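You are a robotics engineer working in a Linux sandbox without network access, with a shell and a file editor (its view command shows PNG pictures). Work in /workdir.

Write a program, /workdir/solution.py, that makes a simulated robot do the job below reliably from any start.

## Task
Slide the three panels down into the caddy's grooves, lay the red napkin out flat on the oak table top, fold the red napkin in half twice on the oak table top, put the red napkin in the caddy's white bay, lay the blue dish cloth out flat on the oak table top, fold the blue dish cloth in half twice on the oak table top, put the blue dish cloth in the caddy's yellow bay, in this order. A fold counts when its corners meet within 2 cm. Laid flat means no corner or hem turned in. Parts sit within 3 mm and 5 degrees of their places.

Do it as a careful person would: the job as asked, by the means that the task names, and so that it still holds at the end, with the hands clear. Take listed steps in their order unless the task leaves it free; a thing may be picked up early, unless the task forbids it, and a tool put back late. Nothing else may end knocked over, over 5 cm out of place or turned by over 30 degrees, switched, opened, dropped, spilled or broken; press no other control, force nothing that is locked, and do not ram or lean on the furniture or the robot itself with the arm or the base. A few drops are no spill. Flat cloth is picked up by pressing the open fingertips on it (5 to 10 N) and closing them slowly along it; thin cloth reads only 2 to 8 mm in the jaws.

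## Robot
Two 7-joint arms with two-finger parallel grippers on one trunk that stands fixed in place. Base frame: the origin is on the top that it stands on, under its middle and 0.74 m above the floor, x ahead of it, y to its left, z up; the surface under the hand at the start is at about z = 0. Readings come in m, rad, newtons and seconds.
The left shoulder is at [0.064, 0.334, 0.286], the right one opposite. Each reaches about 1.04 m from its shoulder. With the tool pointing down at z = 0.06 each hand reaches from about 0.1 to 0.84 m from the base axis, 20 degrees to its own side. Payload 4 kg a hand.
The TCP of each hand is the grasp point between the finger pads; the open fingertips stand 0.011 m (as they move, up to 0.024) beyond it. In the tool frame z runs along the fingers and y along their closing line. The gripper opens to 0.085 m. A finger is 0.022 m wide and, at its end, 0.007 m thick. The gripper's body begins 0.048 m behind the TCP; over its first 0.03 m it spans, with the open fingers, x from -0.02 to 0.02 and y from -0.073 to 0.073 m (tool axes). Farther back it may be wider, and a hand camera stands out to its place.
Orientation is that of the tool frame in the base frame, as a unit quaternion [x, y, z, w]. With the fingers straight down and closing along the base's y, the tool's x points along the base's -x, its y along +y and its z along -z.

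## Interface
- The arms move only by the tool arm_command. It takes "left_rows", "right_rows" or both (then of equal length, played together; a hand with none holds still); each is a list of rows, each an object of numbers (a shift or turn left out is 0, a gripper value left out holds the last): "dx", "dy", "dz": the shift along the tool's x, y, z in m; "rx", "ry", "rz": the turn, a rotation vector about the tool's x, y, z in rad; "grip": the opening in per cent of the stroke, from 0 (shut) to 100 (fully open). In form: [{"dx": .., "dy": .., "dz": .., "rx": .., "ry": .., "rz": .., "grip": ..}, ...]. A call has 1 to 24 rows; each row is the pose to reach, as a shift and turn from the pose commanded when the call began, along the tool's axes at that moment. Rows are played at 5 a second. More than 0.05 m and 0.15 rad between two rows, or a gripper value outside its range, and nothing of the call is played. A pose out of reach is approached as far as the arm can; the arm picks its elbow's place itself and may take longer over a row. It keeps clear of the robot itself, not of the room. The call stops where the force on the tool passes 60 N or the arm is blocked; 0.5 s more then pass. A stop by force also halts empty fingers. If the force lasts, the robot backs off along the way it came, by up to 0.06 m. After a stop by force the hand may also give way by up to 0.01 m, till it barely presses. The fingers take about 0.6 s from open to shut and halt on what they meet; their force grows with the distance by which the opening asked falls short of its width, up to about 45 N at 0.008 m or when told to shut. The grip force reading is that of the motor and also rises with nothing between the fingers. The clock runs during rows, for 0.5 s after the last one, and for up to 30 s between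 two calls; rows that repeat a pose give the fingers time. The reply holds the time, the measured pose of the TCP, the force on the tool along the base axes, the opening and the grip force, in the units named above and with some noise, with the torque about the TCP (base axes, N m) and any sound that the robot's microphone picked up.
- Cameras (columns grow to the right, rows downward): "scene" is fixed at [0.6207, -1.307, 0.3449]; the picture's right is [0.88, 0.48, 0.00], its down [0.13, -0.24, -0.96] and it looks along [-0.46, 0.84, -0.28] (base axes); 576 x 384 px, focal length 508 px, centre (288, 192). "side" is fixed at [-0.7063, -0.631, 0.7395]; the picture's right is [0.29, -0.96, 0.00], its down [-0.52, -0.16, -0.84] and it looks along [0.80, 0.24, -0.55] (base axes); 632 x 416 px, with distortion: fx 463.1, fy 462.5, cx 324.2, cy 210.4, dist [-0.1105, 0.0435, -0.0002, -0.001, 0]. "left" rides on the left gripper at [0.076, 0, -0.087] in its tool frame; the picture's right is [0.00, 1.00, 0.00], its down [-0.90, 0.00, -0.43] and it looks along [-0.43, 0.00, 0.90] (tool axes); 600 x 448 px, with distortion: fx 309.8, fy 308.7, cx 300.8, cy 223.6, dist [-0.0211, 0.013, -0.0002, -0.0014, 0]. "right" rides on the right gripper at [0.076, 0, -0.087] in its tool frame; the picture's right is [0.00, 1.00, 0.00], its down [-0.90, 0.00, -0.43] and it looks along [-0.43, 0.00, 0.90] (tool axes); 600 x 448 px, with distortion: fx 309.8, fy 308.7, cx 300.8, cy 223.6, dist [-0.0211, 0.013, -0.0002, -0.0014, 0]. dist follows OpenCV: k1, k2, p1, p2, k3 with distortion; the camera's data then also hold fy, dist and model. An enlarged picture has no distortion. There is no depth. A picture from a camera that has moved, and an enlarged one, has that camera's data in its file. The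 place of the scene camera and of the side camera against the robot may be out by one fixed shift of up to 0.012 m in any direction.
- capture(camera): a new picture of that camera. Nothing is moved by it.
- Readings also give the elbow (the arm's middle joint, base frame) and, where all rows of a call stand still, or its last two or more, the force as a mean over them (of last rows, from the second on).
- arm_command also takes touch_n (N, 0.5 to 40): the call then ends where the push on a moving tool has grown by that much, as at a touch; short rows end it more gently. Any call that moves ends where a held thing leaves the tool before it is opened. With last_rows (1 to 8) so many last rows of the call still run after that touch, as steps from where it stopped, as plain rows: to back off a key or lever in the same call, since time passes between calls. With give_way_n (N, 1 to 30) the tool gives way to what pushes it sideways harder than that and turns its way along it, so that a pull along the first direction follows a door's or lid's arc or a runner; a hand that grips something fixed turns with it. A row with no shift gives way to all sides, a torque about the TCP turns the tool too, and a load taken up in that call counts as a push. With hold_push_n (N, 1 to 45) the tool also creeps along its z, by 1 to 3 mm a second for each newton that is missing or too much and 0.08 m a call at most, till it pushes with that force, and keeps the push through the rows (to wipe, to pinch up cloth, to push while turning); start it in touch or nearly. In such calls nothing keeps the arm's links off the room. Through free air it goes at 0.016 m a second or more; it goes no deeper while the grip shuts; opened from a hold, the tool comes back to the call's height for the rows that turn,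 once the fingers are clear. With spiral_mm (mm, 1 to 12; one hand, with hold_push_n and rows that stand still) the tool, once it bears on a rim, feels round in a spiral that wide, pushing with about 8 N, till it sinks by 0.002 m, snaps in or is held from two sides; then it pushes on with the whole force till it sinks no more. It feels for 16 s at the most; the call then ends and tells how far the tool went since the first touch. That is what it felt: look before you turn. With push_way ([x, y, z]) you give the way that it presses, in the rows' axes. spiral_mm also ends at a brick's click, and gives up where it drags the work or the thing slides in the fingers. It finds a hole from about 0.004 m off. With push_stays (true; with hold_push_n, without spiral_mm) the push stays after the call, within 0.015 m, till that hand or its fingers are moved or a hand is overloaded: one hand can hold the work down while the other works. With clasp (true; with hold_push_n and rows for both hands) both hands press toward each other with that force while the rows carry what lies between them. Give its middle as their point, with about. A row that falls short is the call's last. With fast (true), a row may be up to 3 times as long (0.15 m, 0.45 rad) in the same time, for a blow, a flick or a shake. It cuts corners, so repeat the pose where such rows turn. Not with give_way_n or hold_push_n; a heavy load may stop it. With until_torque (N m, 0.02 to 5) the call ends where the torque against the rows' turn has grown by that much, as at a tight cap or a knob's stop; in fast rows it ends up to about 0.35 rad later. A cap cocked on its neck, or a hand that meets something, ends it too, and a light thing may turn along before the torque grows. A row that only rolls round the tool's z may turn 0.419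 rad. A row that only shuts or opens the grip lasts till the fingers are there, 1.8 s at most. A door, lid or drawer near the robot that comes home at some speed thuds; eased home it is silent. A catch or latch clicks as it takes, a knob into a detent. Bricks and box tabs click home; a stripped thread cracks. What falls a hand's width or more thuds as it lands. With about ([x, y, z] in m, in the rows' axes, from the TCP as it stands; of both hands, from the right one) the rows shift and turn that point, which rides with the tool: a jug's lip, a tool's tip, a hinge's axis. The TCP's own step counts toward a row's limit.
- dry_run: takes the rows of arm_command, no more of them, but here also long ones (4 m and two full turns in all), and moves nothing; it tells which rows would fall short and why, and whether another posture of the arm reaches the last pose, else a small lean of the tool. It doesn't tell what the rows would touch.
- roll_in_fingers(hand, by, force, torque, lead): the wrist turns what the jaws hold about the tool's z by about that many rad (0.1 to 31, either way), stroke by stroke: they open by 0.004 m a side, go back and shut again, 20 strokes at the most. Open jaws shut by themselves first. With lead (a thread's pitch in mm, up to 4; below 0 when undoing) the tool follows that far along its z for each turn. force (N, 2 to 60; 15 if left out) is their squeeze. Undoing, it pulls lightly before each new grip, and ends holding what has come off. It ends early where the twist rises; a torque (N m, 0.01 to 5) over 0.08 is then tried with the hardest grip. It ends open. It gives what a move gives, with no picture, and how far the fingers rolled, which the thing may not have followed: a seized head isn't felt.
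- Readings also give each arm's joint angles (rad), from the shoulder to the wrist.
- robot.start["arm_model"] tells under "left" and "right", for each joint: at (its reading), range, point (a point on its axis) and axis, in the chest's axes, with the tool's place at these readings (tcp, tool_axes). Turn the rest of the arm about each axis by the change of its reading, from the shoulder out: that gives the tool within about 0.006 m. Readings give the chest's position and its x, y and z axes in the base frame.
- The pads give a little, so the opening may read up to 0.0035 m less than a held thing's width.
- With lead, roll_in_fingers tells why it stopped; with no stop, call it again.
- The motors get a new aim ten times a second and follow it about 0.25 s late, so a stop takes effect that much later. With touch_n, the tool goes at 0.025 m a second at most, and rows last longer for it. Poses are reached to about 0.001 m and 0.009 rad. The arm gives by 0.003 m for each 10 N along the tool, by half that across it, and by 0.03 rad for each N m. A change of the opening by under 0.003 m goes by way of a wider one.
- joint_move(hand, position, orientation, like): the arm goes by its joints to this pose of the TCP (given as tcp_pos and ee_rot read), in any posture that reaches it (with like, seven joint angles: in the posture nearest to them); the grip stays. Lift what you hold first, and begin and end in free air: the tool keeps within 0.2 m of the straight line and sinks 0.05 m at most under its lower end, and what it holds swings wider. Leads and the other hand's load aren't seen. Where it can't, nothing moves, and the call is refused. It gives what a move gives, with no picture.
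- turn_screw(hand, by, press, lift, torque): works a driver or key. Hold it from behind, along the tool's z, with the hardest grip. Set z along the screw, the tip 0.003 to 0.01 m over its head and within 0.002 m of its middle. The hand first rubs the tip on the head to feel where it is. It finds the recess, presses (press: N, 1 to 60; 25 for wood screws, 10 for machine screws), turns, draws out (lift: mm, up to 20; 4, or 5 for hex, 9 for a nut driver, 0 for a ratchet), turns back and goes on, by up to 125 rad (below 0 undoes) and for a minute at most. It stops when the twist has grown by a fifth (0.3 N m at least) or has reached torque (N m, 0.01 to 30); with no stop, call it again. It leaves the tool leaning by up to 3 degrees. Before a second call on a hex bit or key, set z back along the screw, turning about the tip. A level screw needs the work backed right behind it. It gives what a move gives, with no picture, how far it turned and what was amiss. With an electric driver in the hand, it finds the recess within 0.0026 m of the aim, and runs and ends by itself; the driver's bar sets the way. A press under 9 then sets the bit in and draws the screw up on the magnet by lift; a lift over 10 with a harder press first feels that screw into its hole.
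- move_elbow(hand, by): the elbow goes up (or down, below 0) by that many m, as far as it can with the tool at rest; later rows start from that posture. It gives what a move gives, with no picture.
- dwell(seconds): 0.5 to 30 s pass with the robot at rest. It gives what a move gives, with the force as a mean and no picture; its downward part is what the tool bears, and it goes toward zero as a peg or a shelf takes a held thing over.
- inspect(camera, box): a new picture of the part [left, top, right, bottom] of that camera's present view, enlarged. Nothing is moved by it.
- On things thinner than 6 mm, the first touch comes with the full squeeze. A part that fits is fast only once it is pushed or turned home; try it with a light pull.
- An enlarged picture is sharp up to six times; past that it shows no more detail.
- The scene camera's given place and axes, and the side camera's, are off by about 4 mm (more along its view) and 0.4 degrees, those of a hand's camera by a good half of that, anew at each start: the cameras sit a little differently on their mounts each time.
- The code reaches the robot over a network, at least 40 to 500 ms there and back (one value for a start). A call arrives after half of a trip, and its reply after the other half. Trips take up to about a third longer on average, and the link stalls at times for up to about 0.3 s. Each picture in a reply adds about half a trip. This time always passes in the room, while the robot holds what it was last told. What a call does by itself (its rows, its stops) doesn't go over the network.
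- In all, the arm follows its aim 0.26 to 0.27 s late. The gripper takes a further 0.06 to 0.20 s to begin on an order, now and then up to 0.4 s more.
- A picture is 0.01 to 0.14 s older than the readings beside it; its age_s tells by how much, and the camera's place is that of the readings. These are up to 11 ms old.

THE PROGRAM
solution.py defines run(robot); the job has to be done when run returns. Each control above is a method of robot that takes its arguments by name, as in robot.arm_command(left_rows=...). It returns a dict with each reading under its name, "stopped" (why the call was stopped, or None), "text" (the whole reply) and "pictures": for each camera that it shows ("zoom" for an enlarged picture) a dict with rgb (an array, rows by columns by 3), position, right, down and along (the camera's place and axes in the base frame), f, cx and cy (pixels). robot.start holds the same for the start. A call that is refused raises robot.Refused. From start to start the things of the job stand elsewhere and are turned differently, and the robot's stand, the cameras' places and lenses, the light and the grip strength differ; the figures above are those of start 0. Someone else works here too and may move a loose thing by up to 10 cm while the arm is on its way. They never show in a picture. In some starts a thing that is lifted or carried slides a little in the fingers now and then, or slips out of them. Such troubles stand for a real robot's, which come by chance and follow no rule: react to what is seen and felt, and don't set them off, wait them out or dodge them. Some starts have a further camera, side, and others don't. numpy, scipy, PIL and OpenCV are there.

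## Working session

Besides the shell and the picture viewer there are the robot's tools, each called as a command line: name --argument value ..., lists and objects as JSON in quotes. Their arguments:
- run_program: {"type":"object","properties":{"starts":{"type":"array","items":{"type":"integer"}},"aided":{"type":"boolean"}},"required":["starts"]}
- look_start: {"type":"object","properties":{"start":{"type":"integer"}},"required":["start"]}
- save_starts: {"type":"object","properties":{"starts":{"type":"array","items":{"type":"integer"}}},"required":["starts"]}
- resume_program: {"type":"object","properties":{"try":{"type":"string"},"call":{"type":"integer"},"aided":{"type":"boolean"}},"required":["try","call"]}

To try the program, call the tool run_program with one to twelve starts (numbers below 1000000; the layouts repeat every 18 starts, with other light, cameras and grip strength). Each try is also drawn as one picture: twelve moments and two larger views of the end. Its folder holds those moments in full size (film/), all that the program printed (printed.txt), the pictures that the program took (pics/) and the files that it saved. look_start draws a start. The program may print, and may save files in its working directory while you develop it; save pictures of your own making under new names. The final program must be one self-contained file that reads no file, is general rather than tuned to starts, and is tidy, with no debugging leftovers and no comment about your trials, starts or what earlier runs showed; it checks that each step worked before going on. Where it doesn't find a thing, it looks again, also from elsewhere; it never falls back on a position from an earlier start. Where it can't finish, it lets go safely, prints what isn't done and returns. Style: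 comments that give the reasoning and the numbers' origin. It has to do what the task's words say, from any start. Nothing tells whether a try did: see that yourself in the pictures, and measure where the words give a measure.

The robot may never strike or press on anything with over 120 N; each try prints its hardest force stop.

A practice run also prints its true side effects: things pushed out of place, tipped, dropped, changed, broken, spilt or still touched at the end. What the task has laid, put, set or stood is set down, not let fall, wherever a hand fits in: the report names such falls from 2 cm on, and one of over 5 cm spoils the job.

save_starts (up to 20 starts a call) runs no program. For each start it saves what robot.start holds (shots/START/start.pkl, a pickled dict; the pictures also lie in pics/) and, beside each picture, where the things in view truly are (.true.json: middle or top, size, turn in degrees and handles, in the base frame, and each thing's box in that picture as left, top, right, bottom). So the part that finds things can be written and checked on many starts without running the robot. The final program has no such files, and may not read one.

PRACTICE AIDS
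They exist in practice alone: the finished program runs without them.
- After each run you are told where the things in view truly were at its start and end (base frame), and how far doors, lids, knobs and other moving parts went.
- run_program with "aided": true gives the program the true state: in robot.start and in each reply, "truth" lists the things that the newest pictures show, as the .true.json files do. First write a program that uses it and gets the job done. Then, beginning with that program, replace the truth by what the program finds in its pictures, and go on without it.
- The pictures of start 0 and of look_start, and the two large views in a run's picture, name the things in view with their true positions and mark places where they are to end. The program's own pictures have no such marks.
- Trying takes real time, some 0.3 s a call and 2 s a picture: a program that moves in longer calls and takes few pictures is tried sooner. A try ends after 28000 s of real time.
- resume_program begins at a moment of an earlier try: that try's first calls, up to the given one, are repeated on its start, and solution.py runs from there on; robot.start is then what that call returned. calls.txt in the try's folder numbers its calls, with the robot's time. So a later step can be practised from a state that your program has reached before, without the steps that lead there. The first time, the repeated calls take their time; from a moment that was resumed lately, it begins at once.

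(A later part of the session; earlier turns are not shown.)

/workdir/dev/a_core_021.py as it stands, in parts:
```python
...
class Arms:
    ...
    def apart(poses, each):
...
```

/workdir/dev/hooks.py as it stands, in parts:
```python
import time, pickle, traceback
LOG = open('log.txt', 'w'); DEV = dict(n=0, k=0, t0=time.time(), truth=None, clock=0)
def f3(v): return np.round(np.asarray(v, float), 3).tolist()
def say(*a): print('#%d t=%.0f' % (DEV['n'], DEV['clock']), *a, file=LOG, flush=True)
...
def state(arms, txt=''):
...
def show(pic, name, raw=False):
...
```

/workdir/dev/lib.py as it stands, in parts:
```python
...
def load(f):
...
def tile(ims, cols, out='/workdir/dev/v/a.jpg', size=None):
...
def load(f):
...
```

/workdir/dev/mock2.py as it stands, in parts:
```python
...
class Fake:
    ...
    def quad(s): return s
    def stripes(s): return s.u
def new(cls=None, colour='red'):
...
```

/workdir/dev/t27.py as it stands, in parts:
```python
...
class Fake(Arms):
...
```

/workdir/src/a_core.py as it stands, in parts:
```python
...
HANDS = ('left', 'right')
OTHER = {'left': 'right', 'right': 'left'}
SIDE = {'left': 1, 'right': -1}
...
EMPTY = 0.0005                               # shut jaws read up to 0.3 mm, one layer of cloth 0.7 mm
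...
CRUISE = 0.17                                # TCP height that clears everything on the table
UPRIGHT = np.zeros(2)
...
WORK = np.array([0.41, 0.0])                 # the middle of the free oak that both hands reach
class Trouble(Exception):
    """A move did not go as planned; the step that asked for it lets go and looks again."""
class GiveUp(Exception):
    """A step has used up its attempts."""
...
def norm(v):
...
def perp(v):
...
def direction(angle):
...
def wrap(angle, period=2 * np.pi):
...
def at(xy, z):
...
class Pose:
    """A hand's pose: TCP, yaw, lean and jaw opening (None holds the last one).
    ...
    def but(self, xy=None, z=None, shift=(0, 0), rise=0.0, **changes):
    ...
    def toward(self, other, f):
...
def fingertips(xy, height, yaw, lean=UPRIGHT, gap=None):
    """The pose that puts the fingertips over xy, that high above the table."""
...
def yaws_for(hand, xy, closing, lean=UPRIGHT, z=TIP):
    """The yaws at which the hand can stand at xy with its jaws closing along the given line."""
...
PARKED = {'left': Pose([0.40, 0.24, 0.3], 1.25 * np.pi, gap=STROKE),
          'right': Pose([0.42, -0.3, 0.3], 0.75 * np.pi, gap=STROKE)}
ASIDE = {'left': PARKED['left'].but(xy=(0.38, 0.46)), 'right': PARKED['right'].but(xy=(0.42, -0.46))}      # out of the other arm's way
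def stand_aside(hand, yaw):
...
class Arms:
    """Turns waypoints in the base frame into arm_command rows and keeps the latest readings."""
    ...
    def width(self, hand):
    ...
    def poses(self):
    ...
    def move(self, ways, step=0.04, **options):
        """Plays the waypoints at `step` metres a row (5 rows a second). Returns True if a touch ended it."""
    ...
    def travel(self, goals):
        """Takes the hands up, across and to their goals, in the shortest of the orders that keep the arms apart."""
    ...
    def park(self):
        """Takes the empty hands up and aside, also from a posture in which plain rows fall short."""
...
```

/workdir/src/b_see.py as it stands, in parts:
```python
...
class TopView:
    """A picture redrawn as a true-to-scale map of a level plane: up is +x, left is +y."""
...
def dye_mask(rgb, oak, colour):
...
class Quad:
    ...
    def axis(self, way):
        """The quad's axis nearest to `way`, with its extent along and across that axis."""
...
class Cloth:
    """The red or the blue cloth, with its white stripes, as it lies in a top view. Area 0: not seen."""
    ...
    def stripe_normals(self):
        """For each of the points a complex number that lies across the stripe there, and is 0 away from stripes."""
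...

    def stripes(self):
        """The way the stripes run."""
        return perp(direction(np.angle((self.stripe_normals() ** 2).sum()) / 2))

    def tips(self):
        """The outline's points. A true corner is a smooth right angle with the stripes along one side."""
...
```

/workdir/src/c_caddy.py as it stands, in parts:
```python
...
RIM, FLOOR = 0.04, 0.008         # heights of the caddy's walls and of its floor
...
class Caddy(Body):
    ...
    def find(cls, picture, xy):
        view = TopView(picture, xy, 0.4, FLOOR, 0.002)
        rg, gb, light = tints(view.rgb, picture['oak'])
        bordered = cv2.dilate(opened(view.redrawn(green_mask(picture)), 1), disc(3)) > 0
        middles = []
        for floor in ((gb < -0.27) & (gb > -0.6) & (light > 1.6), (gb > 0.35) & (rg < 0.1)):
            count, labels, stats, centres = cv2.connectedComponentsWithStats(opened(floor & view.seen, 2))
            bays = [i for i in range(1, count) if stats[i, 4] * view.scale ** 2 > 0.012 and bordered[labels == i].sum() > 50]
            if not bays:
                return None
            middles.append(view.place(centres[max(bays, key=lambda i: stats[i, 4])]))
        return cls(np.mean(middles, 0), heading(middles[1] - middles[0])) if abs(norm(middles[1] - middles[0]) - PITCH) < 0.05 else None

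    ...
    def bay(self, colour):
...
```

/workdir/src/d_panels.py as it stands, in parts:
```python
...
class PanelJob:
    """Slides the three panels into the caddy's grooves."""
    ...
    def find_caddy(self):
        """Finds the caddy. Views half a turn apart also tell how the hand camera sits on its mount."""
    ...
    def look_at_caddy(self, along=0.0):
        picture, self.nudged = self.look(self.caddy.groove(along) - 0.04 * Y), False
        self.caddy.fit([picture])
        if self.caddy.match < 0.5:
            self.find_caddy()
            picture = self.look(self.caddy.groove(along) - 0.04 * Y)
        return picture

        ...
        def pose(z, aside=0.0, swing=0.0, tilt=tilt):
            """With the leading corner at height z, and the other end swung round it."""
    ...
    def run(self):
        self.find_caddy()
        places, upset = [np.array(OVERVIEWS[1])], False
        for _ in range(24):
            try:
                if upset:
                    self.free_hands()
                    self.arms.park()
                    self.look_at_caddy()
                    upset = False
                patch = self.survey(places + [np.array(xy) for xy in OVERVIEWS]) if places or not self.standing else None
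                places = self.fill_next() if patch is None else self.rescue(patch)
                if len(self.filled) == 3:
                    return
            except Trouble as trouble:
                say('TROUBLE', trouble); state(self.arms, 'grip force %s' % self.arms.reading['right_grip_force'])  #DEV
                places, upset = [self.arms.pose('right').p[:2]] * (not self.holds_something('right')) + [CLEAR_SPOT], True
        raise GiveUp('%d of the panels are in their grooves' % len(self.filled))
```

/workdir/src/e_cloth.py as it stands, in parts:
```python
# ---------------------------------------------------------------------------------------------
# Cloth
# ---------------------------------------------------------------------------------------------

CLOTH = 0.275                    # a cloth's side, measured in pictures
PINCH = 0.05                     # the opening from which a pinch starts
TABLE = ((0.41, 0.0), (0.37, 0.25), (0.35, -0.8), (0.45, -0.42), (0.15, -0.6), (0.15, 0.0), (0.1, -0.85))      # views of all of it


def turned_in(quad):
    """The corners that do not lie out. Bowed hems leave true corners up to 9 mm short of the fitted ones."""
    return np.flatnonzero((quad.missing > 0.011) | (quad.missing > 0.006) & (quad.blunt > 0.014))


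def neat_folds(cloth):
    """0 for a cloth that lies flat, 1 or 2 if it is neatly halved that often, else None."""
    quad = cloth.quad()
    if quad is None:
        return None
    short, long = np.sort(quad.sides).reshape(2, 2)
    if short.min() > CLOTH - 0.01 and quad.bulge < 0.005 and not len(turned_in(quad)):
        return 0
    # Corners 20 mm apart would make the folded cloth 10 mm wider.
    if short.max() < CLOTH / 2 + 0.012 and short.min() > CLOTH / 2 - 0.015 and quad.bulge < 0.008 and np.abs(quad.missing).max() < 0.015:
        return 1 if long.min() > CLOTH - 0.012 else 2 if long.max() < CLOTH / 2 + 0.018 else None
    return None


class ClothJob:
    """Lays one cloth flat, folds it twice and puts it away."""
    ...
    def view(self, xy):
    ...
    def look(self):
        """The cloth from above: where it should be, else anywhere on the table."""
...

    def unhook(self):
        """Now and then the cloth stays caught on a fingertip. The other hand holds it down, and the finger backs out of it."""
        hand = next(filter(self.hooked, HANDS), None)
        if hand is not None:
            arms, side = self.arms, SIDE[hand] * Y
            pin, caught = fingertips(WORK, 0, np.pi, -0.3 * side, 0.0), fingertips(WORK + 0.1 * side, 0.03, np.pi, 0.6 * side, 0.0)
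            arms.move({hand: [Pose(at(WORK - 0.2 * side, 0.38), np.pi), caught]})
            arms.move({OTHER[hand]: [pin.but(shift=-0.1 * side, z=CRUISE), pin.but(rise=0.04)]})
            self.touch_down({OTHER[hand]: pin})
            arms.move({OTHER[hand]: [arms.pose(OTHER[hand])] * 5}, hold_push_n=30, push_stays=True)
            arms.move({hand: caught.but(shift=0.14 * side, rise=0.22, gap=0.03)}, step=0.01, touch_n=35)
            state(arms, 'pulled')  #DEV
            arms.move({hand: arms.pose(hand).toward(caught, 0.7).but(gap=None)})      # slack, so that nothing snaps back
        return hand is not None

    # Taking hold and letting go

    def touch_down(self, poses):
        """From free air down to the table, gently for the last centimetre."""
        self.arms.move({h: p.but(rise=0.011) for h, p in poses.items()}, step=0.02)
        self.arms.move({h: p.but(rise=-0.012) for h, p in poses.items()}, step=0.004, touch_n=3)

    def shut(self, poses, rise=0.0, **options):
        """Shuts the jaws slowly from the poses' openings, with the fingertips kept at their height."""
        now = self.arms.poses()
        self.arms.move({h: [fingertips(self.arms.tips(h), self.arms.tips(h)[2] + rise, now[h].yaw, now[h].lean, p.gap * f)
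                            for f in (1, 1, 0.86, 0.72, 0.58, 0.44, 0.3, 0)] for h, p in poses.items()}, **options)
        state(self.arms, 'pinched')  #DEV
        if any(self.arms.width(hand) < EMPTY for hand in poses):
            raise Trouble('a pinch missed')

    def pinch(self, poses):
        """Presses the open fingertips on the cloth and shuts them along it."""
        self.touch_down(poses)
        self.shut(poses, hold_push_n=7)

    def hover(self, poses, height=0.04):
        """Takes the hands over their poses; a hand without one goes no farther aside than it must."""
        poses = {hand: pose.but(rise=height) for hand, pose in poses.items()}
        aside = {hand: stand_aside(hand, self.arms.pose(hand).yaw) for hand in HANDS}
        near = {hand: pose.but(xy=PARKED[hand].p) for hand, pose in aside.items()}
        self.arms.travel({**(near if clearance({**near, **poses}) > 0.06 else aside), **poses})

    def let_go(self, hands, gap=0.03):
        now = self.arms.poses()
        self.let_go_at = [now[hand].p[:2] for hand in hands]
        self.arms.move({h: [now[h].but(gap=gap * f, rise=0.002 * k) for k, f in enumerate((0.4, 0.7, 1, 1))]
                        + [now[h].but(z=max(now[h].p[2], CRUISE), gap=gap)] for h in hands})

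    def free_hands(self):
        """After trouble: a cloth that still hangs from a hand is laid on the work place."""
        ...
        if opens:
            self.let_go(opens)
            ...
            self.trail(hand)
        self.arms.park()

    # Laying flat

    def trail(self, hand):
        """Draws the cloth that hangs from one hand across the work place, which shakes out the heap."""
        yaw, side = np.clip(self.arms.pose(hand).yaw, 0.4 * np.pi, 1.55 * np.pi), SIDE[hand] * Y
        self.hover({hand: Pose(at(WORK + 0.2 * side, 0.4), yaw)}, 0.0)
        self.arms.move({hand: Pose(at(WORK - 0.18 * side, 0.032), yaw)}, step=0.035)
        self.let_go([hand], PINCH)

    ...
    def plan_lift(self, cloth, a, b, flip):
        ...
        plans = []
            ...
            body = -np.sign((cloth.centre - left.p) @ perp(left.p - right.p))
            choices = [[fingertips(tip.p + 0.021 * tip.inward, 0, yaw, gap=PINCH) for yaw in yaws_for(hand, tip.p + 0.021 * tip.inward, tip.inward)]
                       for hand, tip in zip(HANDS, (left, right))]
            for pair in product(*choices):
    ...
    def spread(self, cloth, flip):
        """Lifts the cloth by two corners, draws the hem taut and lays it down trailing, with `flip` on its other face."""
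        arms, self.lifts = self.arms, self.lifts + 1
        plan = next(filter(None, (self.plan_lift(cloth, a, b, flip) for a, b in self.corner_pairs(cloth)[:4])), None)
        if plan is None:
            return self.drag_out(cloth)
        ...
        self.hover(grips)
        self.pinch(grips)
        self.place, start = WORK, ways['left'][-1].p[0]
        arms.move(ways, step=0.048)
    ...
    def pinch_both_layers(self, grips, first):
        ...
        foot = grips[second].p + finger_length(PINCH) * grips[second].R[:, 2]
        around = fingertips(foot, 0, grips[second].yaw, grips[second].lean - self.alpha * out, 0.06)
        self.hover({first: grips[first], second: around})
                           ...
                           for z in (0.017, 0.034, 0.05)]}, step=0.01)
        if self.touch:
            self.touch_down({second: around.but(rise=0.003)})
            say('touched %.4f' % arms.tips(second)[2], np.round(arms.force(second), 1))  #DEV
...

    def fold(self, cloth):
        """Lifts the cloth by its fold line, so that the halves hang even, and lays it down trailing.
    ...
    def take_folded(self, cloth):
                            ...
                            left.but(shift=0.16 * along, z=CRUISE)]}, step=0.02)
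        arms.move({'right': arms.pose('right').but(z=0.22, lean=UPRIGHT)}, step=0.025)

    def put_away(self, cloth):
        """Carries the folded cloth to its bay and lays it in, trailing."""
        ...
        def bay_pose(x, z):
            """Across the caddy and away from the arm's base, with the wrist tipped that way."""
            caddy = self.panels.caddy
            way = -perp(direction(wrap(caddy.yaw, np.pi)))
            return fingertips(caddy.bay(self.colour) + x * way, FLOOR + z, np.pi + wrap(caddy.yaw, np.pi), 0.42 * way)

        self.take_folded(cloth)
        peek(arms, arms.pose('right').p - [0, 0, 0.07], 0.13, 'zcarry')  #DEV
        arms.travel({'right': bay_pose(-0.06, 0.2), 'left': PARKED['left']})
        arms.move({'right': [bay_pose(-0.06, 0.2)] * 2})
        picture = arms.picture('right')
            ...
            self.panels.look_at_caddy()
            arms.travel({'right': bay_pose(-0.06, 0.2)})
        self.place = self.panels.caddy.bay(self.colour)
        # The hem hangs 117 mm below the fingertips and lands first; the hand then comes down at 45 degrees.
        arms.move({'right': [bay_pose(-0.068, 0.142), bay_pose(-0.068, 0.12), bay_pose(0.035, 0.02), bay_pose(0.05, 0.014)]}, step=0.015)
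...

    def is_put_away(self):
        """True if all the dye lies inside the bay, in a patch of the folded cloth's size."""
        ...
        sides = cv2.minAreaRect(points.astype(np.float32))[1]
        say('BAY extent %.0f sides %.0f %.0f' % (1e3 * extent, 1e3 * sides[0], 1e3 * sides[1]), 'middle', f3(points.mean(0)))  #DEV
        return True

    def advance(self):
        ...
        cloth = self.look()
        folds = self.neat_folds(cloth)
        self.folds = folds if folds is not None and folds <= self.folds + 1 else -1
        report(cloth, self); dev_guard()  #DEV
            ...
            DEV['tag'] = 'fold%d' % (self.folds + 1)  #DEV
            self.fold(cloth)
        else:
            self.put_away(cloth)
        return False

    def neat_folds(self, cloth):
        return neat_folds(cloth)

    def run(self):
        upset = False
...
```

View /workdir/dev/v/a.jpg

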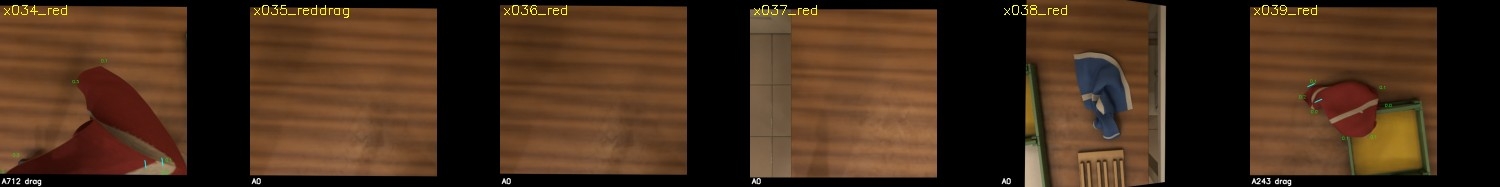

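```bash
cd /workdir; ls runs/021_start67/ | grep '03[0-9]'; sed -n 55,64p runs/021_start67/log.txt | cut -c1-200; cat > dev/t28.py <<'E'
exec(open('/workdir/dev/lib.py').read())
for f in sorted(glob.glob('/workdir/runs/021_start67/p03[2-4]*.pkl')):
    p=load(f); c=Cloth(TopView(p,WORK,0.27),'red'); print(f, c.area, c.area and (c.cut_off, c.centre), p['position'])
E
python3 dev/t28.py; grep -n -A16 'def look(self)' dev/e_cloth_021.py
```

```text
p030_redspread.pkl
p031_redflip.pkl
p032_redplough.pkl
p033_red.pkl
p034_red.pkl
p035_reddrag.pkl
p036_red.pkl
p037_red.pkl
p038_red.pkl
p039_red.pkl
x030_redspread.jpg
x031_redflip.jpg
x032_redplough.jpg
x033_red.jpg
x034_red.jpg
x035_reddrag.jpg
x036_red.jpg
x037_red.jpg
x038_red.jpg
x039_red.jpg
#238 t=629 pinched real=1115 l [0.354, 0.149, 0.025] w0.0079 F[0.5, -3.7, 9.1] j0.1 | r [0.494, 0.0, 0.025] w0.0081 F[-2.8, 1.2, 6.6] j0.0
#245 t=651 RESULT 029_redspread folds -1 A633 s 281 261 224 265 m 10 35 15 19 b 9 37 22 16 g3
#250 t=670 pinched real=1216 l [0.378, 0.127, 0.026] w0.0080 F[-1.2, -4.7, 5.6] j-0.1 | r [0.329, -0.073, 0.025] w0.0019 F[1.4, 4.5, 7.5] j-0.1
#258 t=692 RESULT 030_redspread folds -1 A701 s 263 273 272 264 m 8 18 8 30 b 14 19 8 44 g2
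#262 t=706 pinched real=1310 l [0.506, 0.108, 0.025] w0.0016 F[-1.4, -1.4, 6.6] j0.0 | r [0.493, -0.117, 0.025] w0.0021 F[-0.7, 4.7, 6.8] j0.2
#269 t=732 RESULT 031_redflip folds -1 A731 s 271 274 272 274 m 21 8 27 9 b 31 10 52 12 g1
#292 t=780 RESULT 034_red folds -1 A712 
#292 t=780 TROUBLE no way past the other arm
#292 t=780  real=1520 l [0.38, 0.457, 0.3] w0.0852 F[0.0, -0.2, -0.1] j0.4 | r [0.413, -0.242, 0.359] w0.0000 F[0.3, -1.1, 0.6] j-0.0
#308 t=813 RESULT 039_red folds -1 A243 
/workdir/runs/021_start67/p032_redplough.pkl 0.072335 (True, array([ 0.29274894, -0.04832037])) [ 0.41165627 -0.0007011   0.60204949]
/workdir/runs/021_start67/p033_red.pkl 0.039812 (True, array([ 0.23828537, -0.11507236])) [ 0.29565956 -0.04880499  0.60084531]
/workdir/runs/021_start67/p034_red.pkl 0.021752999999999998 (True, array([ 0.22184575, -0.19194262])) [ 0.23635417 -0.15520266  0.60195234]
49:    def look(self):
50-        """The cloth from above: where it should be, else anywhere on the table."""
51-        for xy in (self.place, *TABLE):
52-            cloth = self.view(np.array(xy))
53-            for _ in range(2):
54-                if cloth.area and cloth.cut_off:
55-                    cloth = self.view(cloth.centre)
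56-            if cloth.area and not cloth.cut_off:
57-                return cloth
58-            if (cloth.area or xy is TABLE[-1]) and self.unhook():
59-                raise Trouble('the cloth hung on a finger')
60-            if cloth.area:
61-                return cloth
62-        raise GiveUp('it is not to be seen')
63-
64-    def hooked(self, hand):
65-        """Whether the dye shows just beyond the shut fingers at two places further apart than the cloth is wide."""
```

```bash
cd /workdir; cat > dev/t29.py <<'E'
exec(open('/workdir/dev/lib.py').read())
run=sys.argv[1]; ims=[]
for kind in ('fold1','fold2'):
  for f in sorted(glob.glob('/workdir/runs/%s_start*/p*%s.pkl'%(run,kind))):
    p=load(f); col='red' if 'red' in os.path.basename(f) else 'blue'; c=Cloth(TopView(p,WORK,0.27),col); q=c.area and c.quad()
    if not q: print(f,'no quad'); continue
    _,a,b=q.axis(Y); print(f[18:],'A%.0f alongY %.0f X %.0f'%(c.area*1e4,a*1e3,b*1e3),np.round(q.sides*1e3),'m',np.round(q.missing*1e3),'g%.1f sk%.2f'%(q.bulge*1e3,q.skew), neat_folds(c))
    if kind=='fold2':
        v=TopView(p,q.centre,0.095,scale=0.0007); im=np.clip(v.rgb*1.6,0,255).astype(np.uint8)[:,:,::-1].copy(); cv2.putText(im,'%s %.0f %.0f'%(f[23:25+3],a*1e3,b*1e3),(3,14),0,0.5,(0,255,255),1); ims.append(im)
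tile(ims,6)
E
python3 dev/t29.py 021
```

```text
start60/p018_redfold1.pkl A381 alongY 137 X 277 [278. 139. 277. 136.] m [ 8.  6. -0.  1.] g2.1 sk0.03 1
start60/p047_bluefold1.pkl A400 alongY 141 X 281 [280. 140. 283. 142.] m [6. 5. 1. 2.] g0.9 sk0.01 1
start61/p019_redfold1.pkl A380 alongY 136 X 277 [274. 138. 280. 135.] m [ 5.  4. -0.  0.] g1.5 sk0.03 1
start61/p038_bluefold1.pkl A399 alongY 141 X 280 [278. 141. 283. 142.] m [4. 6. 1. 2.] g1.1 sk0.03 1
start62/p019_redfold1.pkl A382 alongY 138 X 276 [277. 138. 275. 138.] m [ 8.  6. -0.  1.] g3.1 sk0.01 1
start62/p038_bluefold1.pkl A399 alongY 141 X 281 [279. 140. 282. 143.] m [7. 5. 1. 1.] g0.9 sk0.03 1
start65/p024_redfold1.pkl A382 alongY 138 X 276 [273. 137. 280. 139.] m [9. 5. 3. 1.] g2.2 sk0.05 1
start65/p043_bluefold1.pkl A399 alongY 142 X 279 [278. 141. 280. 142.] m [ 6. -0. -0.  1.] g1.9 sk0.02 1
start67/p056_redfold1.pkl A382 alongY 138 X 276 [273. 138. 279. 138.] m [6. 7. 1. 3.] g1.9 sk0.04 1
start68/p033_redfold1.pkl A382 alongY 138 X 275 [275. 136. 275. 139.] m [ 6.  5. -1.  0.] g1.8 sk0.01 1
/workdir/runs/021_start69/p047_redfold1.pkl no quad
start71/p018_redfold1.pkl A381 alongY 138 X 275 [273. 138. 277. 138.] m [ 4. 10.  1.  1.] g2.5 sk0.02 1
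start71/p037_bluefold1.pkl A394 alongY 140 X 279 [277. 141. 281. 140.] m [5. 4. 0. 7.] g1.5 sk0.02 1
start60/p021_redfold2.pkl A190 alongY 136 X 138 [138. 133. 139. 140.] m [ 2.  3. -0.  5.] g2.2 sk0.06 2
start60/p050_bluefold2.pkl A197 alongY 139 X 140 [145. 137. 136. 142.] m [5. 2. 1. 5.] g2.4 sk0.06 2
start61/p022_redfold2.pkl A187 alongY 135 X 136 [133. 136. 139. 135.] m [1. 1. 0. 1.] g2.3 sk0.05 2
start61/p041_bluefold2.pkl A196 alongY 138 X 143 [145. 136. 141. 139.] m [7. 4. 2. 5.] g2.2 sk0.08 2
start62/p022_redfold2.pkl A187 alongY 132 X 141 [141. 134. 140. 131.] m [4. 3. 3. 3.] g2.5 sk0.05 2
start62/p041_bluefold2.pkl A199 alongY 139 X 142 [141. 138. 143. 141.] m [6. 1. 1. 3.] g2.0 sk0.04 2
start65/p027_redfold2.pkl A185 alongY 137 X 137 [137. 132. 136. 141.] m [ 4.  1. 10.  7.] g2.4 sk0.14 2
start65/p046_bluefold2.pkl A191 alongY 140 X 136 [141. 138. 132. 141.] m [ 4.  4. -1.  6.] g1.7 sk0.11 2
start67/p059_redfold2.pkl A185 alongY 132 X 139 [134. 133. 145. 132.] m [1. 3. 4. 4.] g2.6 sk0.07 2
start68/p036_redfold2.pkl A190 alongY 137 X 139 [141. 134. 137. 139.] m [ 5.  5. -2.  6.] g3.8 sk0.13 2
start71/p021_redfold2.pkl A195 alongY 135 X 145 [156. 136. 133. 134.] m [7. 4. 2. 4.] g1.9 sk0.10 None
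start71/p040_bluefold2.pkl A196 alongY 140 X 140 [136. 133. 144. 148.] m [ 7. -1.  1. 10.] g2.8 sk0.09 2
```

View /workdir/dev/v/a.jpg

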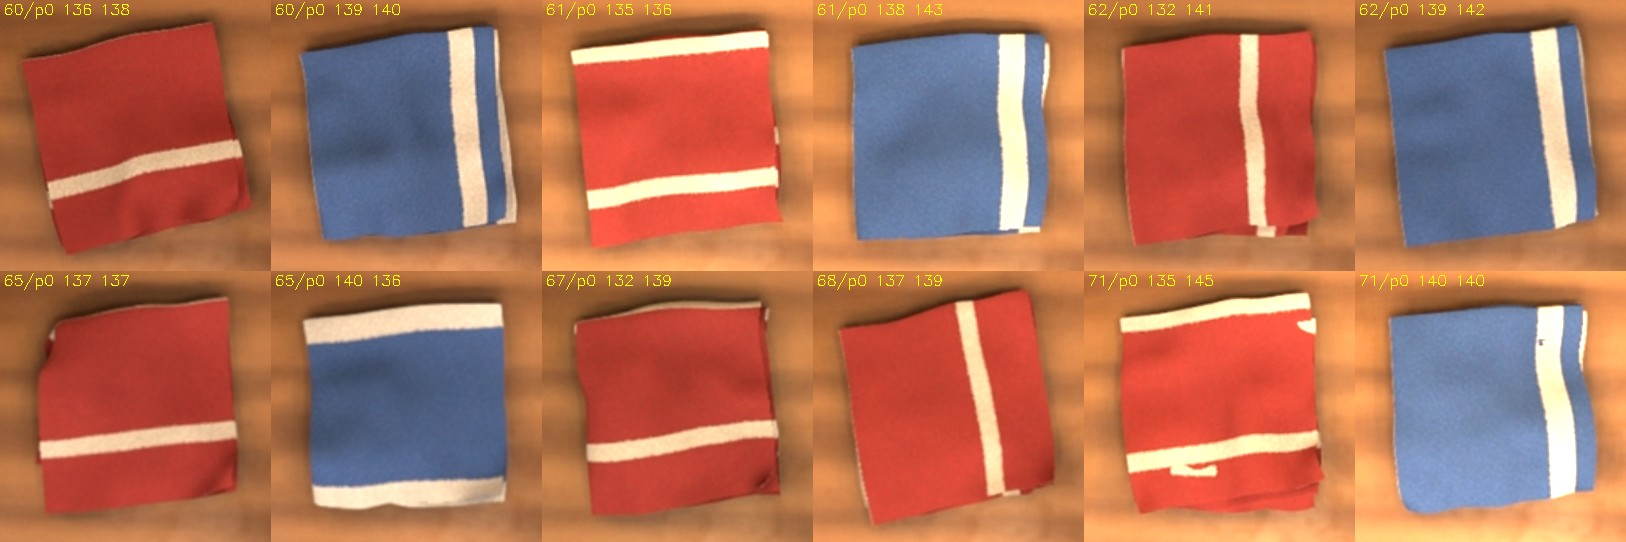

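```bash
cd /workdir; cp src/e_cloth.py dev/e_cloth_022.py; python3 - <<'E'
import re
def sub(path, pairs):
    s=open(path).read()
    for a,b in pairs:
        assert s.count(a)==1,(s.count(a),a)
        s=s.replace(a,b)
    open(path,'w').write(s)
s=open('src/e_cloth.py').read()
old_look=s[s.index("    def look(self):"):s.index("    def unhook(self):")]
old_advance=s[s.index("    def is_put_away(self):"):]
sub('src/e_cloth.py',[
(old_look,'''    def look(self):
        """The cloth from above: where it should be, else anywhere on the table."""
        for xy in (self.place, *TABLE):
            cloth = self.view(np.array(xy))
            if xy is self.place and self.let_go_at and (not cloth.area or cloth.cut_off):
                for hand in filter(self.hooked, HANDS):
                    self.unhook(hand)
                    raise Trouble('the cloth hung on a finger')
                cloth = self.view(xy)
            for _ in range(2):
                if cloth.area and cloth.cut_off:
                    cloth = self.view(cloth.centre)
            if cloth.area:
                return cloth
        raise GiveUp('it is not to be seen')

    def hooked(self, hand):
        """Whether the dye shows just beyond the shut fingers, against two parts of the table 0.45 m apart."""
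        for yaw in (0.6 * np.pi, 1.4 * np.pi):
            self.arms.travel({**PARKED, hand: PARKED[hand].but(z=0.36, yaw=yaw, gap=0.0)})
            picture = self.arms.picture(hand, [220, 190, 380, 310])
            show(picture, 'hook')  #DEV
            if dye_mask(picture['rgb'], picture['oak'], self.colour).mean() < 0.1:
                return False
        return True

'''),
(s[s.index("    def unhook(self):"):s.index("    # Taking hold and letting go")],'''    def unhook(self, hand):
        """Now and then the cloth stays caught on a fingertip. The other hand holds it down, and the finger backs out of it."""
        arms, side = self.arms, SIDE[hand] * Y
        pin, caught = fingertips(WORK, 0, np.pi, -0.3 * side, 0.0), fingertips(WORK + 0.1 * side, 0.03, np.pi, 0.6 * side, 0.0)
        arms.travel({hand: Pose(at(WORK - 0.2 * side, 0.38), np.pi), OTHER[hand]: ASIDE[OTHER[hand]]})
        arms.move({hand: caught})
        arms.move({OTHER[hand]: [pin.but(shift=-0.1 * side, z=CRUISE), pin.but(rise=0.04)]})
        self.touch_down({OTHER[hand]: pin})
        arms.move({OTHER[hand]: [arms.pose(OTHER[hand])] * 5}, hold_push_n=30, push_stays=True)
        arms.move({hand: caught.but(shift=0.14 * side, rise=0.22, gap=0.03)}, step=0.01, touch_n=35)
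        state(arms, 'pulled')  #DEV
        arms.move({hand: arms.pose(hand).toward(caught, 0.7).but(gap=None)})      # slack, so that nothing snaps back

'''),
("for f in (1, 1, 0.86, 0.72, 0.58, 0.44, 0.3, 0)]","for f in (1, 1, 0.86, 0.72, 0.58, 0.44, 0.3, 0, 0)]"),
("""        self.shut(poses, hold_push_n=7)

""","""        self.shut(poses, hold_push_n=7)

    def pinch_corners(self, poses):
        \"\"\"Jaws that stay over 4 mm apart have jammed on a bunch, which would slip or lie down crumpled. They take it anew, higher up.\"\"\"
        arms = self.arms
        self.pinch(poses)
        thick = {hand: arms.pose(hand) for hand in poses if arms.width(hand) > 0.004}
        if thick:
            arms.move({h: [fingertips(arms.tips(h), arms.tips(h)[2] + rise, now.yaw, gap=gap)
                           for gap, rise in ((0.014, 0.001), (0.014, 0.003), (0.014, 0.005), (0.0, 0.005), (0.0, 0.005))] for h, now in thick.items()})
            state(arms, 'pinched')  #DEV
            if any(arms.width(hand) < EMPTY for hand in poses):
                raise Trouble('a pinch missed')

"""),
("        self.hover({hand: Pose(at(WORK + 0.2 * side, 0.4), yaw)}, 0.0)\n",
 "        self.arms.travel({hand: Pose(at(WORK + 0.2 * side, 0.4), yaw), OTHER[hand]: stand_aside(OTHER[hand], self.arms.pose(OTHER[hand]).yaw)})\n"),
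("""            choices = [[fingertips(tip.p + 0.021 * tip.inward, 0, yaw, gap=PINCH) for yaw in yaws_for(hand, tip.p + 0.021 * tip.inward, tip.inward)]
""","""            choices = [[fingertips(tip.p + self.inset * tip.inward, 0, yaw, gap=self.gap) for yaw in yaws_for(hand, tip.p + self.inset * tip.inward, tip.inward)]
"""),
("""        arms, self.lifts = self.arms, self.lifts + 1
""","""        arms, self.lifts = self.arms, self.lifts + 1
        self.gap, self.inset = ((0.05, 0.021), (0.04, 0.017))[DEV['rng'].integers(2)]; DEV['tag'] = DEV.get('tag', '') + 'AB'[self.gap < 0.045]  #DEV
"""),
("""        self.pinch(grips)
        self.place, start""","""        self.pinch_corners(grips)
        self.place, start"""),
("grips[second].lean - self.alpha * out","grips[second].lean - 0.25 * out"),
(s[s.index("        if self.touch:\n"):s.index("    def fold(self, cloth):")],"""        arms.move({second: around.but(rise=0.0022 + 0.011 * np.sin(norm(around.lean)))}, step=0.01)      # the fingers' low edges 2 mm up
        self.shut({second: around})

"""),
("arms.move({'right': arms.pose('right').but(z=0.22, lean=UPRIGHT)}, step=0.025)",
 "arms.move({'right': arms.pose('right').but(z=0.22, lean=-0.15 * along)}, step=0.025)      # the lean at which the fold hangs level"),
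("""            caddy = self.panels.caddy
            way = -perp(direction(wrap(caddy.yaw, np.pi)))
            return fingertips(caddy.bay(self.colour) + x * way, FLOOR + z, np.pi + wrap(caddy.yaw, np.pi), 0.42 * way)
""","""            yaw = np.pi + wrap(self.panels.caddy.yaw, np.pi)
            way = perp(direction(yaw))
            return fingertips(self.panels.caddy.bay(self.colour) + x * way, FLOOR + z, yaw, 0.42 * way + 0.15 * direction(yaw))
"""),
("arms.travel({'right': bay_pose(-0.06, 0.2), 'left': PARKED['left']})\n        arms.move({'right': [bay_pose(-0.06, 0.2)] * 2})",
 "arms.travel({'right': bay_pose(-0.035, 0.2), 'left': PARKED['left']})\n        arms.move({'right': [bay_pose(-0.035, 0.2)] * 2})"),
("            arms.travel({'right': bay_pose(-0.06, 0.2)})","            arms.travel({'right': bay_pose(-0.035, 0.2)})"),
(s[s.index("        # The hem hangs 117 mm"):s.index("    def is_put_away(self):")],"""        # The hem hangs 117 mm below the fingertips. It goes toward the wall only when it is below the rim,
        # and lands there; the hand then comes down at 45 degrees.
        path = ((-0.035, 0.136), (-0.068, 0.132), (-0.068, 0.12), (0.024, 0.025), (0.036, 0.014))
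        arms.move({'right': [bay_pose(x, z) for x, z in path]}, step=0.015)
        state(arms, 'in bay')  #DEV
        arms.move({'right': [bay_pose(*path[-1]).but(gap=gap) for gap in (0.015, 0.028, 0.028)] + [bay_pose(0.058, z) for z in (0.04, 0.15)]}, step=0.02)

"""),
("""'middle', f3(points.mean(0)))  #DEV
        return True
""","""'middle', f3(points.mean(0)))  #DEV
        return extent < 0.103 and CLOTH / 2 - 0.018 < min(sides) and max(sides) < CLOTH / 2 + 0.02
"""),
("        folds = self.neat_folds(cloth)\n","        folds = neat_folds(cloth)\n"),
("""            self.fold(cloth)
        else:""","""            self.fold(cloth)
            if self.folds == 1:
                self.panels.look_at_caddy()      # it is loose, and may have shifted since it was last seen
        else:"""),
("""    def neat_folds(self, cloth):
        return neat_folds(cloth)

""",""),
])
sub('src/d_panels.py',[
("""        self.find_caddy()
        places, upset""","""        places, upset"""),
("""                    self.arms.park()
                    self.look_at_caddy()
                    upset = False
""","""                    self.arms.park()
                if self.caddy is None:
                    self.find_caddy()
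                elif upset:
                    self.look_at_caddy()
                upset = False
"""),
])
sub('src/c_caddy.py',[
("""        for floor in ((gb < -0.27) & (gb > -0.6) & (light > 1.6), (gb > 0.35) & (rg < 0.1)):
""","""        for floor in ((gb < -0.27) & (gb > -0.6) & (light > 1.6) | dye_mask(view.rgb, picture['oak'], 'red'),      # the napkin may lie in it
                      (gb > 0.35) & (rg < 0.1)):
"""),
])
sub('src/b_see.py',[
('''    def stripes(self):
        """The way the stripes run."""
        return perp(direction(np.angle((self.stripe_normals() ** 2).sum()) / 2))

''',''),
])
open('src/f_main.py','w').write('''# ---------------------------------------------------------------------------------------------
# The job
# ---------------------------------------------------------------------------------------------

def run(robot):
    arms = Arms(robot)
    panels = PanelJob(arms)
    napkin, dish_cloth = ClothJob(arms, panels, 'red'), ClothJob(arms, panels, 'blue')
    steps = [('sliding the panels into the grooves', panels),
             ('laying out, folding and putting away the red napkin', napkin),
             ('laying out, folding and putting away the blue dish cloth', dish_cloth),
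             ('making sure that the red napkin still lies folded in its bay', napkin)]
    try:
        while steps:
            steps[0][1].run()
            say('PANELS DONE' if len(steps) == 4 else 'STEP DONE')  #DEV
            steps.pop(0)
        print('The job is done.')
    except GiveUp as reason:
        print('Stopped, as %s. Not done: %s.' % (reason, '; '.join(name for name, _ in steps)))
    try:
        if steps:
            steps[0][1].free_hands()
        arms.park()
    except Trouble as trouble:
        print('The hands are not parked: %s.' % trouble)
''')
E
sed -i "s/DEV = dict(n=0, /DEV = dict(rng=np.random.default_rng(), n=0, /" dev/hooks.py; cat dev/mock2.py; cat dev/t23.py
```

```text
"""exec this: gives m (solution module), new() -> (arms, job), Fake(angle, a, b, centre)"""
import sys, os, pickle, numpy as np, cv2, importlib.util, time
src = open('/workdir/dev/mock.py').read().split("os.makedirs('/tmp/mock'")[0]; exec(src)
os.makedirs('/tmp/mock', exist_ok=True); os.chdir('/tmp/mock')
spec = importlib.util.spec_from_file_location('sol', '/workdir/solution.py'); m = importlib.util.module_from_spec(spec); spec.loader.exec_module(m)
for name in ('peek', 'draw', 'show'): setattr(m, name, lambda *a, **k: None)
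class Fake:
    def __init__(s, ang, a, b, c=None):
        c = m.WORK if c is None else np.array(c); u = m.direction(ang); v = m.perp(u); s.centre = c; s.area = a * b
        s.corners = np.array([c - u * a / 2 - v * b / 2, c + u * a / 2 - v * b / 2, c + u * a / 2 + v * b / 2, c - u * a / 2 + v * b / 2])
        s.edges = np.roll(s.corners, -1, 0) - s.corners; s.sides = np.linalg.norm(s.edges, axis=1); s.u = u
    axis = m.Quad.axis
    def quad(s): return s
    def stripes(s): return s.u
def new(cls=None, colour='red'):
    r = Robot(1, []); a = m.Arms(r); a.picture = lambda *x, **k: None
    p = m.PanelJob(a); p.caddy = m.Caddy([0.19, -0.545], 0.1); p.known = lambda: []
    a.look_down('right', m.WORK, 0.6, np.pi)
    return a, (cls or m.ClothJob)(a, p, colour)
exec(open('/workdir/dev/mock2.py').read())
m.Caddy.edge_points = lambda *a: (0, 0, 0, 1)
for deg in (-40, -20, -8, 0, 8, 20, 40):
  for off in ((0, 0), (0.04, 0.03), (-0.04, -0.04)):
    a, job = new(m.Job, 'red' if deg < 0 else 'blue'); job.alpha, job.touch = 0.25, 1; c = m.WORK + off; job.spread = lambda *a: print('NOPLAN', end=' ')
    job.panels.caddy.bay = lambda colour: np.array([0.08, -0.53]) if colour == 'red' else np.array([0.3, -0.57])
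    print(deg, off, end=' ')
    for folds, (p, q) in enumerate(((0.275, 0.275), (0.275, 0.137), (0.137, 0.137))):
        t = a.reading['clock']; job.folds = folds
        try:
            (job.fold if folds < 2 else job.put_away)(Fake(np.radians(deg), p, q, c)); a.look_down('right', m.WORK, 0.6, np.pi); print('ok%.0f' % (a.reading['clock'] - t), end=' ')
        except m.Trouble as e: print('TROUBLE', e, end=' ')
    print()
```

```bash
cd /workdir; python3 dev/build.py dev; sed -i "s/new(m.Job, /new(None, /; s/ job.alpha, job.touch = 0.25, 1;//" dev/t23.py; cat >> dev/t23.py <<'E'
a, job = new(); job.folds = 2
_s = job.shut
def sh(poses, **k): print({h: (round(p.yaw, 2), p.lean.round(2)) for h, p in poses.items()}); _s(poses, **k)
job.shut = sh; job.put_away(Fake(0, .137, .137)); print(a.pose('right').yaw, a.pose('right').lean)
E
python3 dev/t23.py; python3 dev/seq.py 021 '*zhover*' 1 2 250 1 60 61; 
```

```text
1786 lines
-40 (0, 0) ok23 NOPLAN ok2 ok46 
-40 (0.04, 0.03) ok23 NOPLAN ok2 ok46 
-40 (-0.04, -0.04) ok23 NOPLAN ok2 ok45 
-20 (0, 0) ok24 ok31 ok45 
-20 (0.04, 0.03) ok24 ok32 ok45 
-20 (-0.04, -0.04) ok24 ok32 ok45 
-8 (0, 0) ok33 ok31 ok45 
-8 (0.04, 0.03) ok24 ok32 ok45 
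-8 (-0.04, -0.04) ok37 ok31 ok45 
0 (0, 0) ok33 ok31 ok42 
0 (0.04, 0.03) ok33 ok31 ok42 
0 (-0.04, -0.04) ok33 ok31 ok43 
8 (0, 0) ok33 ok31 ok42 
8 (0.04, 0.03) ok34 ok31 ok42 
8 (-0.04, -0.04) ok33 ok31 ok43 
20 (0, 0) ok32 ok31 ok42 
20 (0.04, 0.03) ok33 ok32 ok42 
20 (-0.04, -0.04) ok32 ok31 ok42 
40 (0, 0) ok23 NOPLAN ok2 ok42 
40 (0.04, 0.03) ok23 ok32 ok42 
40 (-0.04, -0.04) ok22 NOPLAN ok2 TROUBLE the folded cloth lies out of reach 
{'left': (np.float64(4.71), array([0.  , 0.33]))}
{'right': (np.float64(1.57), array([-0.  , -0.33]))}
3.2415926535897936 [-0.10732059 -0.43287676]
```

View /workdir/dev/v/a.jpg

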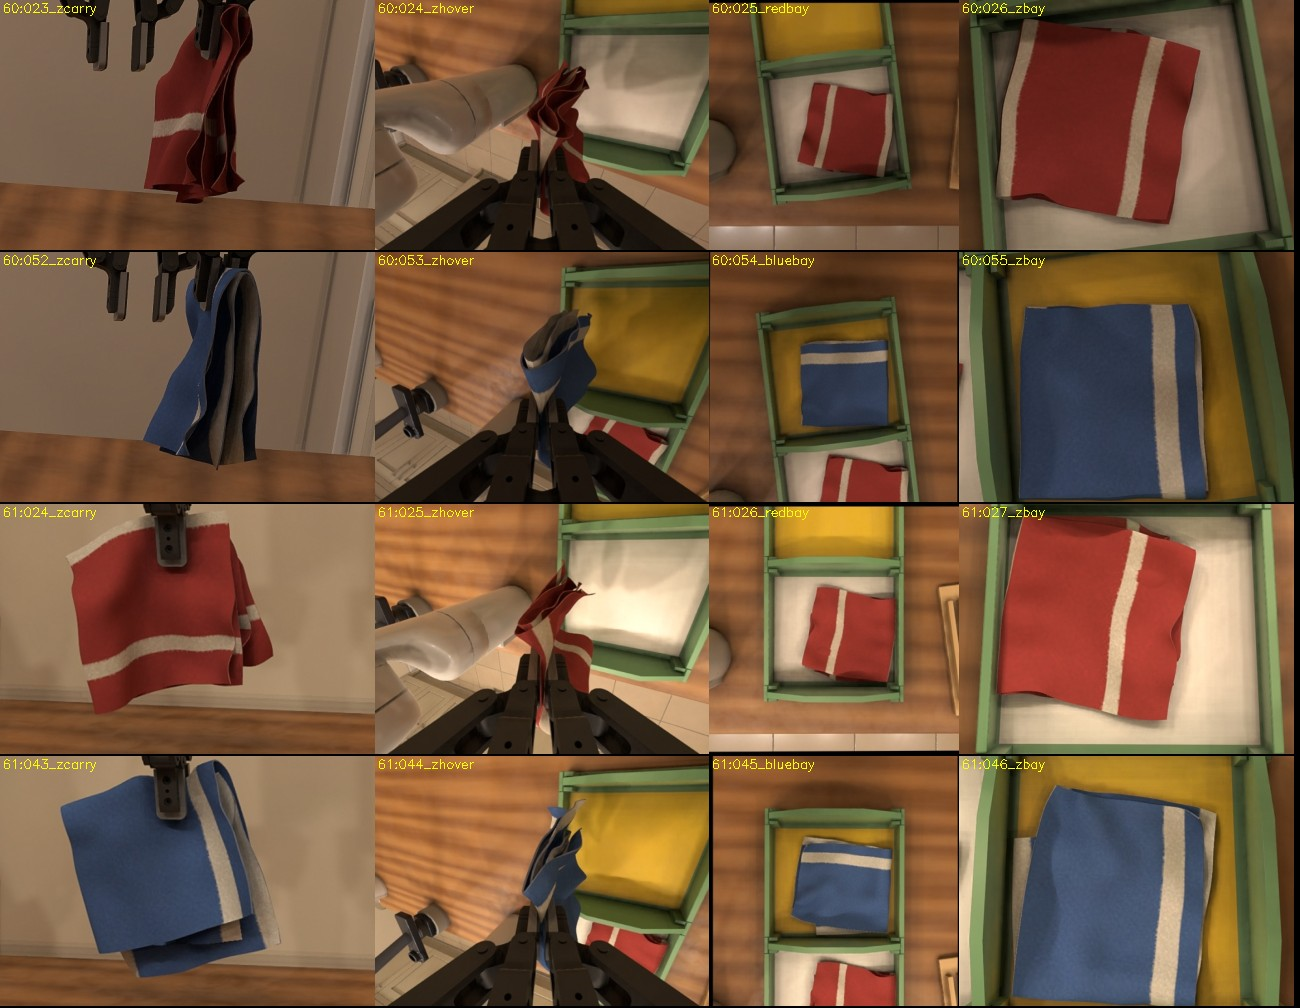

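```bash
cd /workdir; grep -h BAY runs/021_start*/log.txt | cut -d' ' -f3-; python3 - <<'E'
def sub(path, pairs):
    s=open(path).read()
    for a,b in pairs:
        assert s.count(a)==1,(s.count(a),a)
        s=s.replace(a,b)
    open(path,'w').write(s)
sub('src/e_cloth.py',[
('''            """Across the caddy and away from the arm's base, with the wrist tipped that way."""
''','''            """Across the caddy and away from the arm's base, with the wrist tipped that way.

            The grip is 15 mm off the fold's middle, toward the camera."""
'''),
("""            way = perp(direction(yaw))
            return fingertips(self.panels.caddy.bay(self.colour) + x * way, FLOOR + z, yaw, 0.42 * way + 0.15 * direction(yaw))
""","""            way, front = perp(direction(yaw)), -direction(yaw)
            return fingertips(self.panels.caddy.bay(self.colour) + x * way + 0.015 * front, FLOOR + z, yaw, 0.42 * way + 0.15 * front)
"""),
])
E
python3 dev/build.py dev; python3 dev/t23.py | tail -8; ls runs/021_start60/p0*.pkl | tr '\n' ' ' | sed 's/runs.021_start60.//g'
```

```text
BAY extent 89 sides 132 137 middle [-0.009, -0.02]
BAY extent 91 sides 134 139 middle [-0.019, -0.018]
BAY extent 98 sides 139 144 middle [-0.012, -0.03]
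BAY extent 92 sides 153 134 middle [-0.017, -0.015]
BAY extent 98 sides 143 138 middle [-0.007, -0.02]
BAY extent 99 sides 150 131 middle [-0.011, -0.025]
BAY extent 91 sides 132 139 middle [-0.014, -0.031]
BAY extent 101 sides 138 137 middle [-0.006, -0.034]
BAY extent 84 sides 140 138 middle [-0.013, -0.012]
BAY extent 94 sides 135 145 middle [-0.002, -0.02]
BAY extent 96 sides 134 141 middle [-0.017, -0.028]
1788 lines
20 (0.04, 0.03) ok33 ok32 ok41 
20 (-0.04, -0.04) ok32 ok31 ok41 
40 (0, 0) ok23 NOPLAN ok2 ok42 
40 (0.04, 0.03) ok23 ok32 ok42 
40 (-0.04, -0.04) ok22 NOPLAN ok2 TROUBLE the folded cloth lies out of reach 
{'left': (np.float64(4.71), array([0.  , 0.33]))}
{'right': (np.float64(1.57), array([-0.  , -0.33]))}
3.2415926535897936 [ 0.19118066 -0.40292674]
p001_look.pkl p002_look.pkl p003_look.pkl p004_look.pkl p005_look.pkl p006_look.pkl p007_look.pkl p008_red.pkl p009_red.pkl p010_reddrag.pkl p011_redspread.pkl p012_redflip.pkl p013_redplough.pkl p014_reddraw.pkl p015_redplough.pkl p016_reddraw.pkl p018_redfold1.pkl p021_redfold2.pkl p024_zhover.pkl p025_redbay.pkl p027_blue.pkl p028_blue.pkl p029_blue.pkl p030_blue.pkl p031_bluedrag.pkl p032_bluespread.pkl p033_bluespread.pkl p034_blueflip.pkl p035_bluehems.pkl p036_blueplough.pkl p037_blueflip.pkl p038_blueplough.pkl p039_bluedraw.pkl p040_blueplough.pkl p041_blueflip.pkl p042_blueplough.pkl p043_blueflip.pkl p044_blueplough.pkl p045_bluedraw.pkl p047_bluefold1.pkl p050_bluefold2.pkl p053_zhover.pkl p054_bluebay.pkl 
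```

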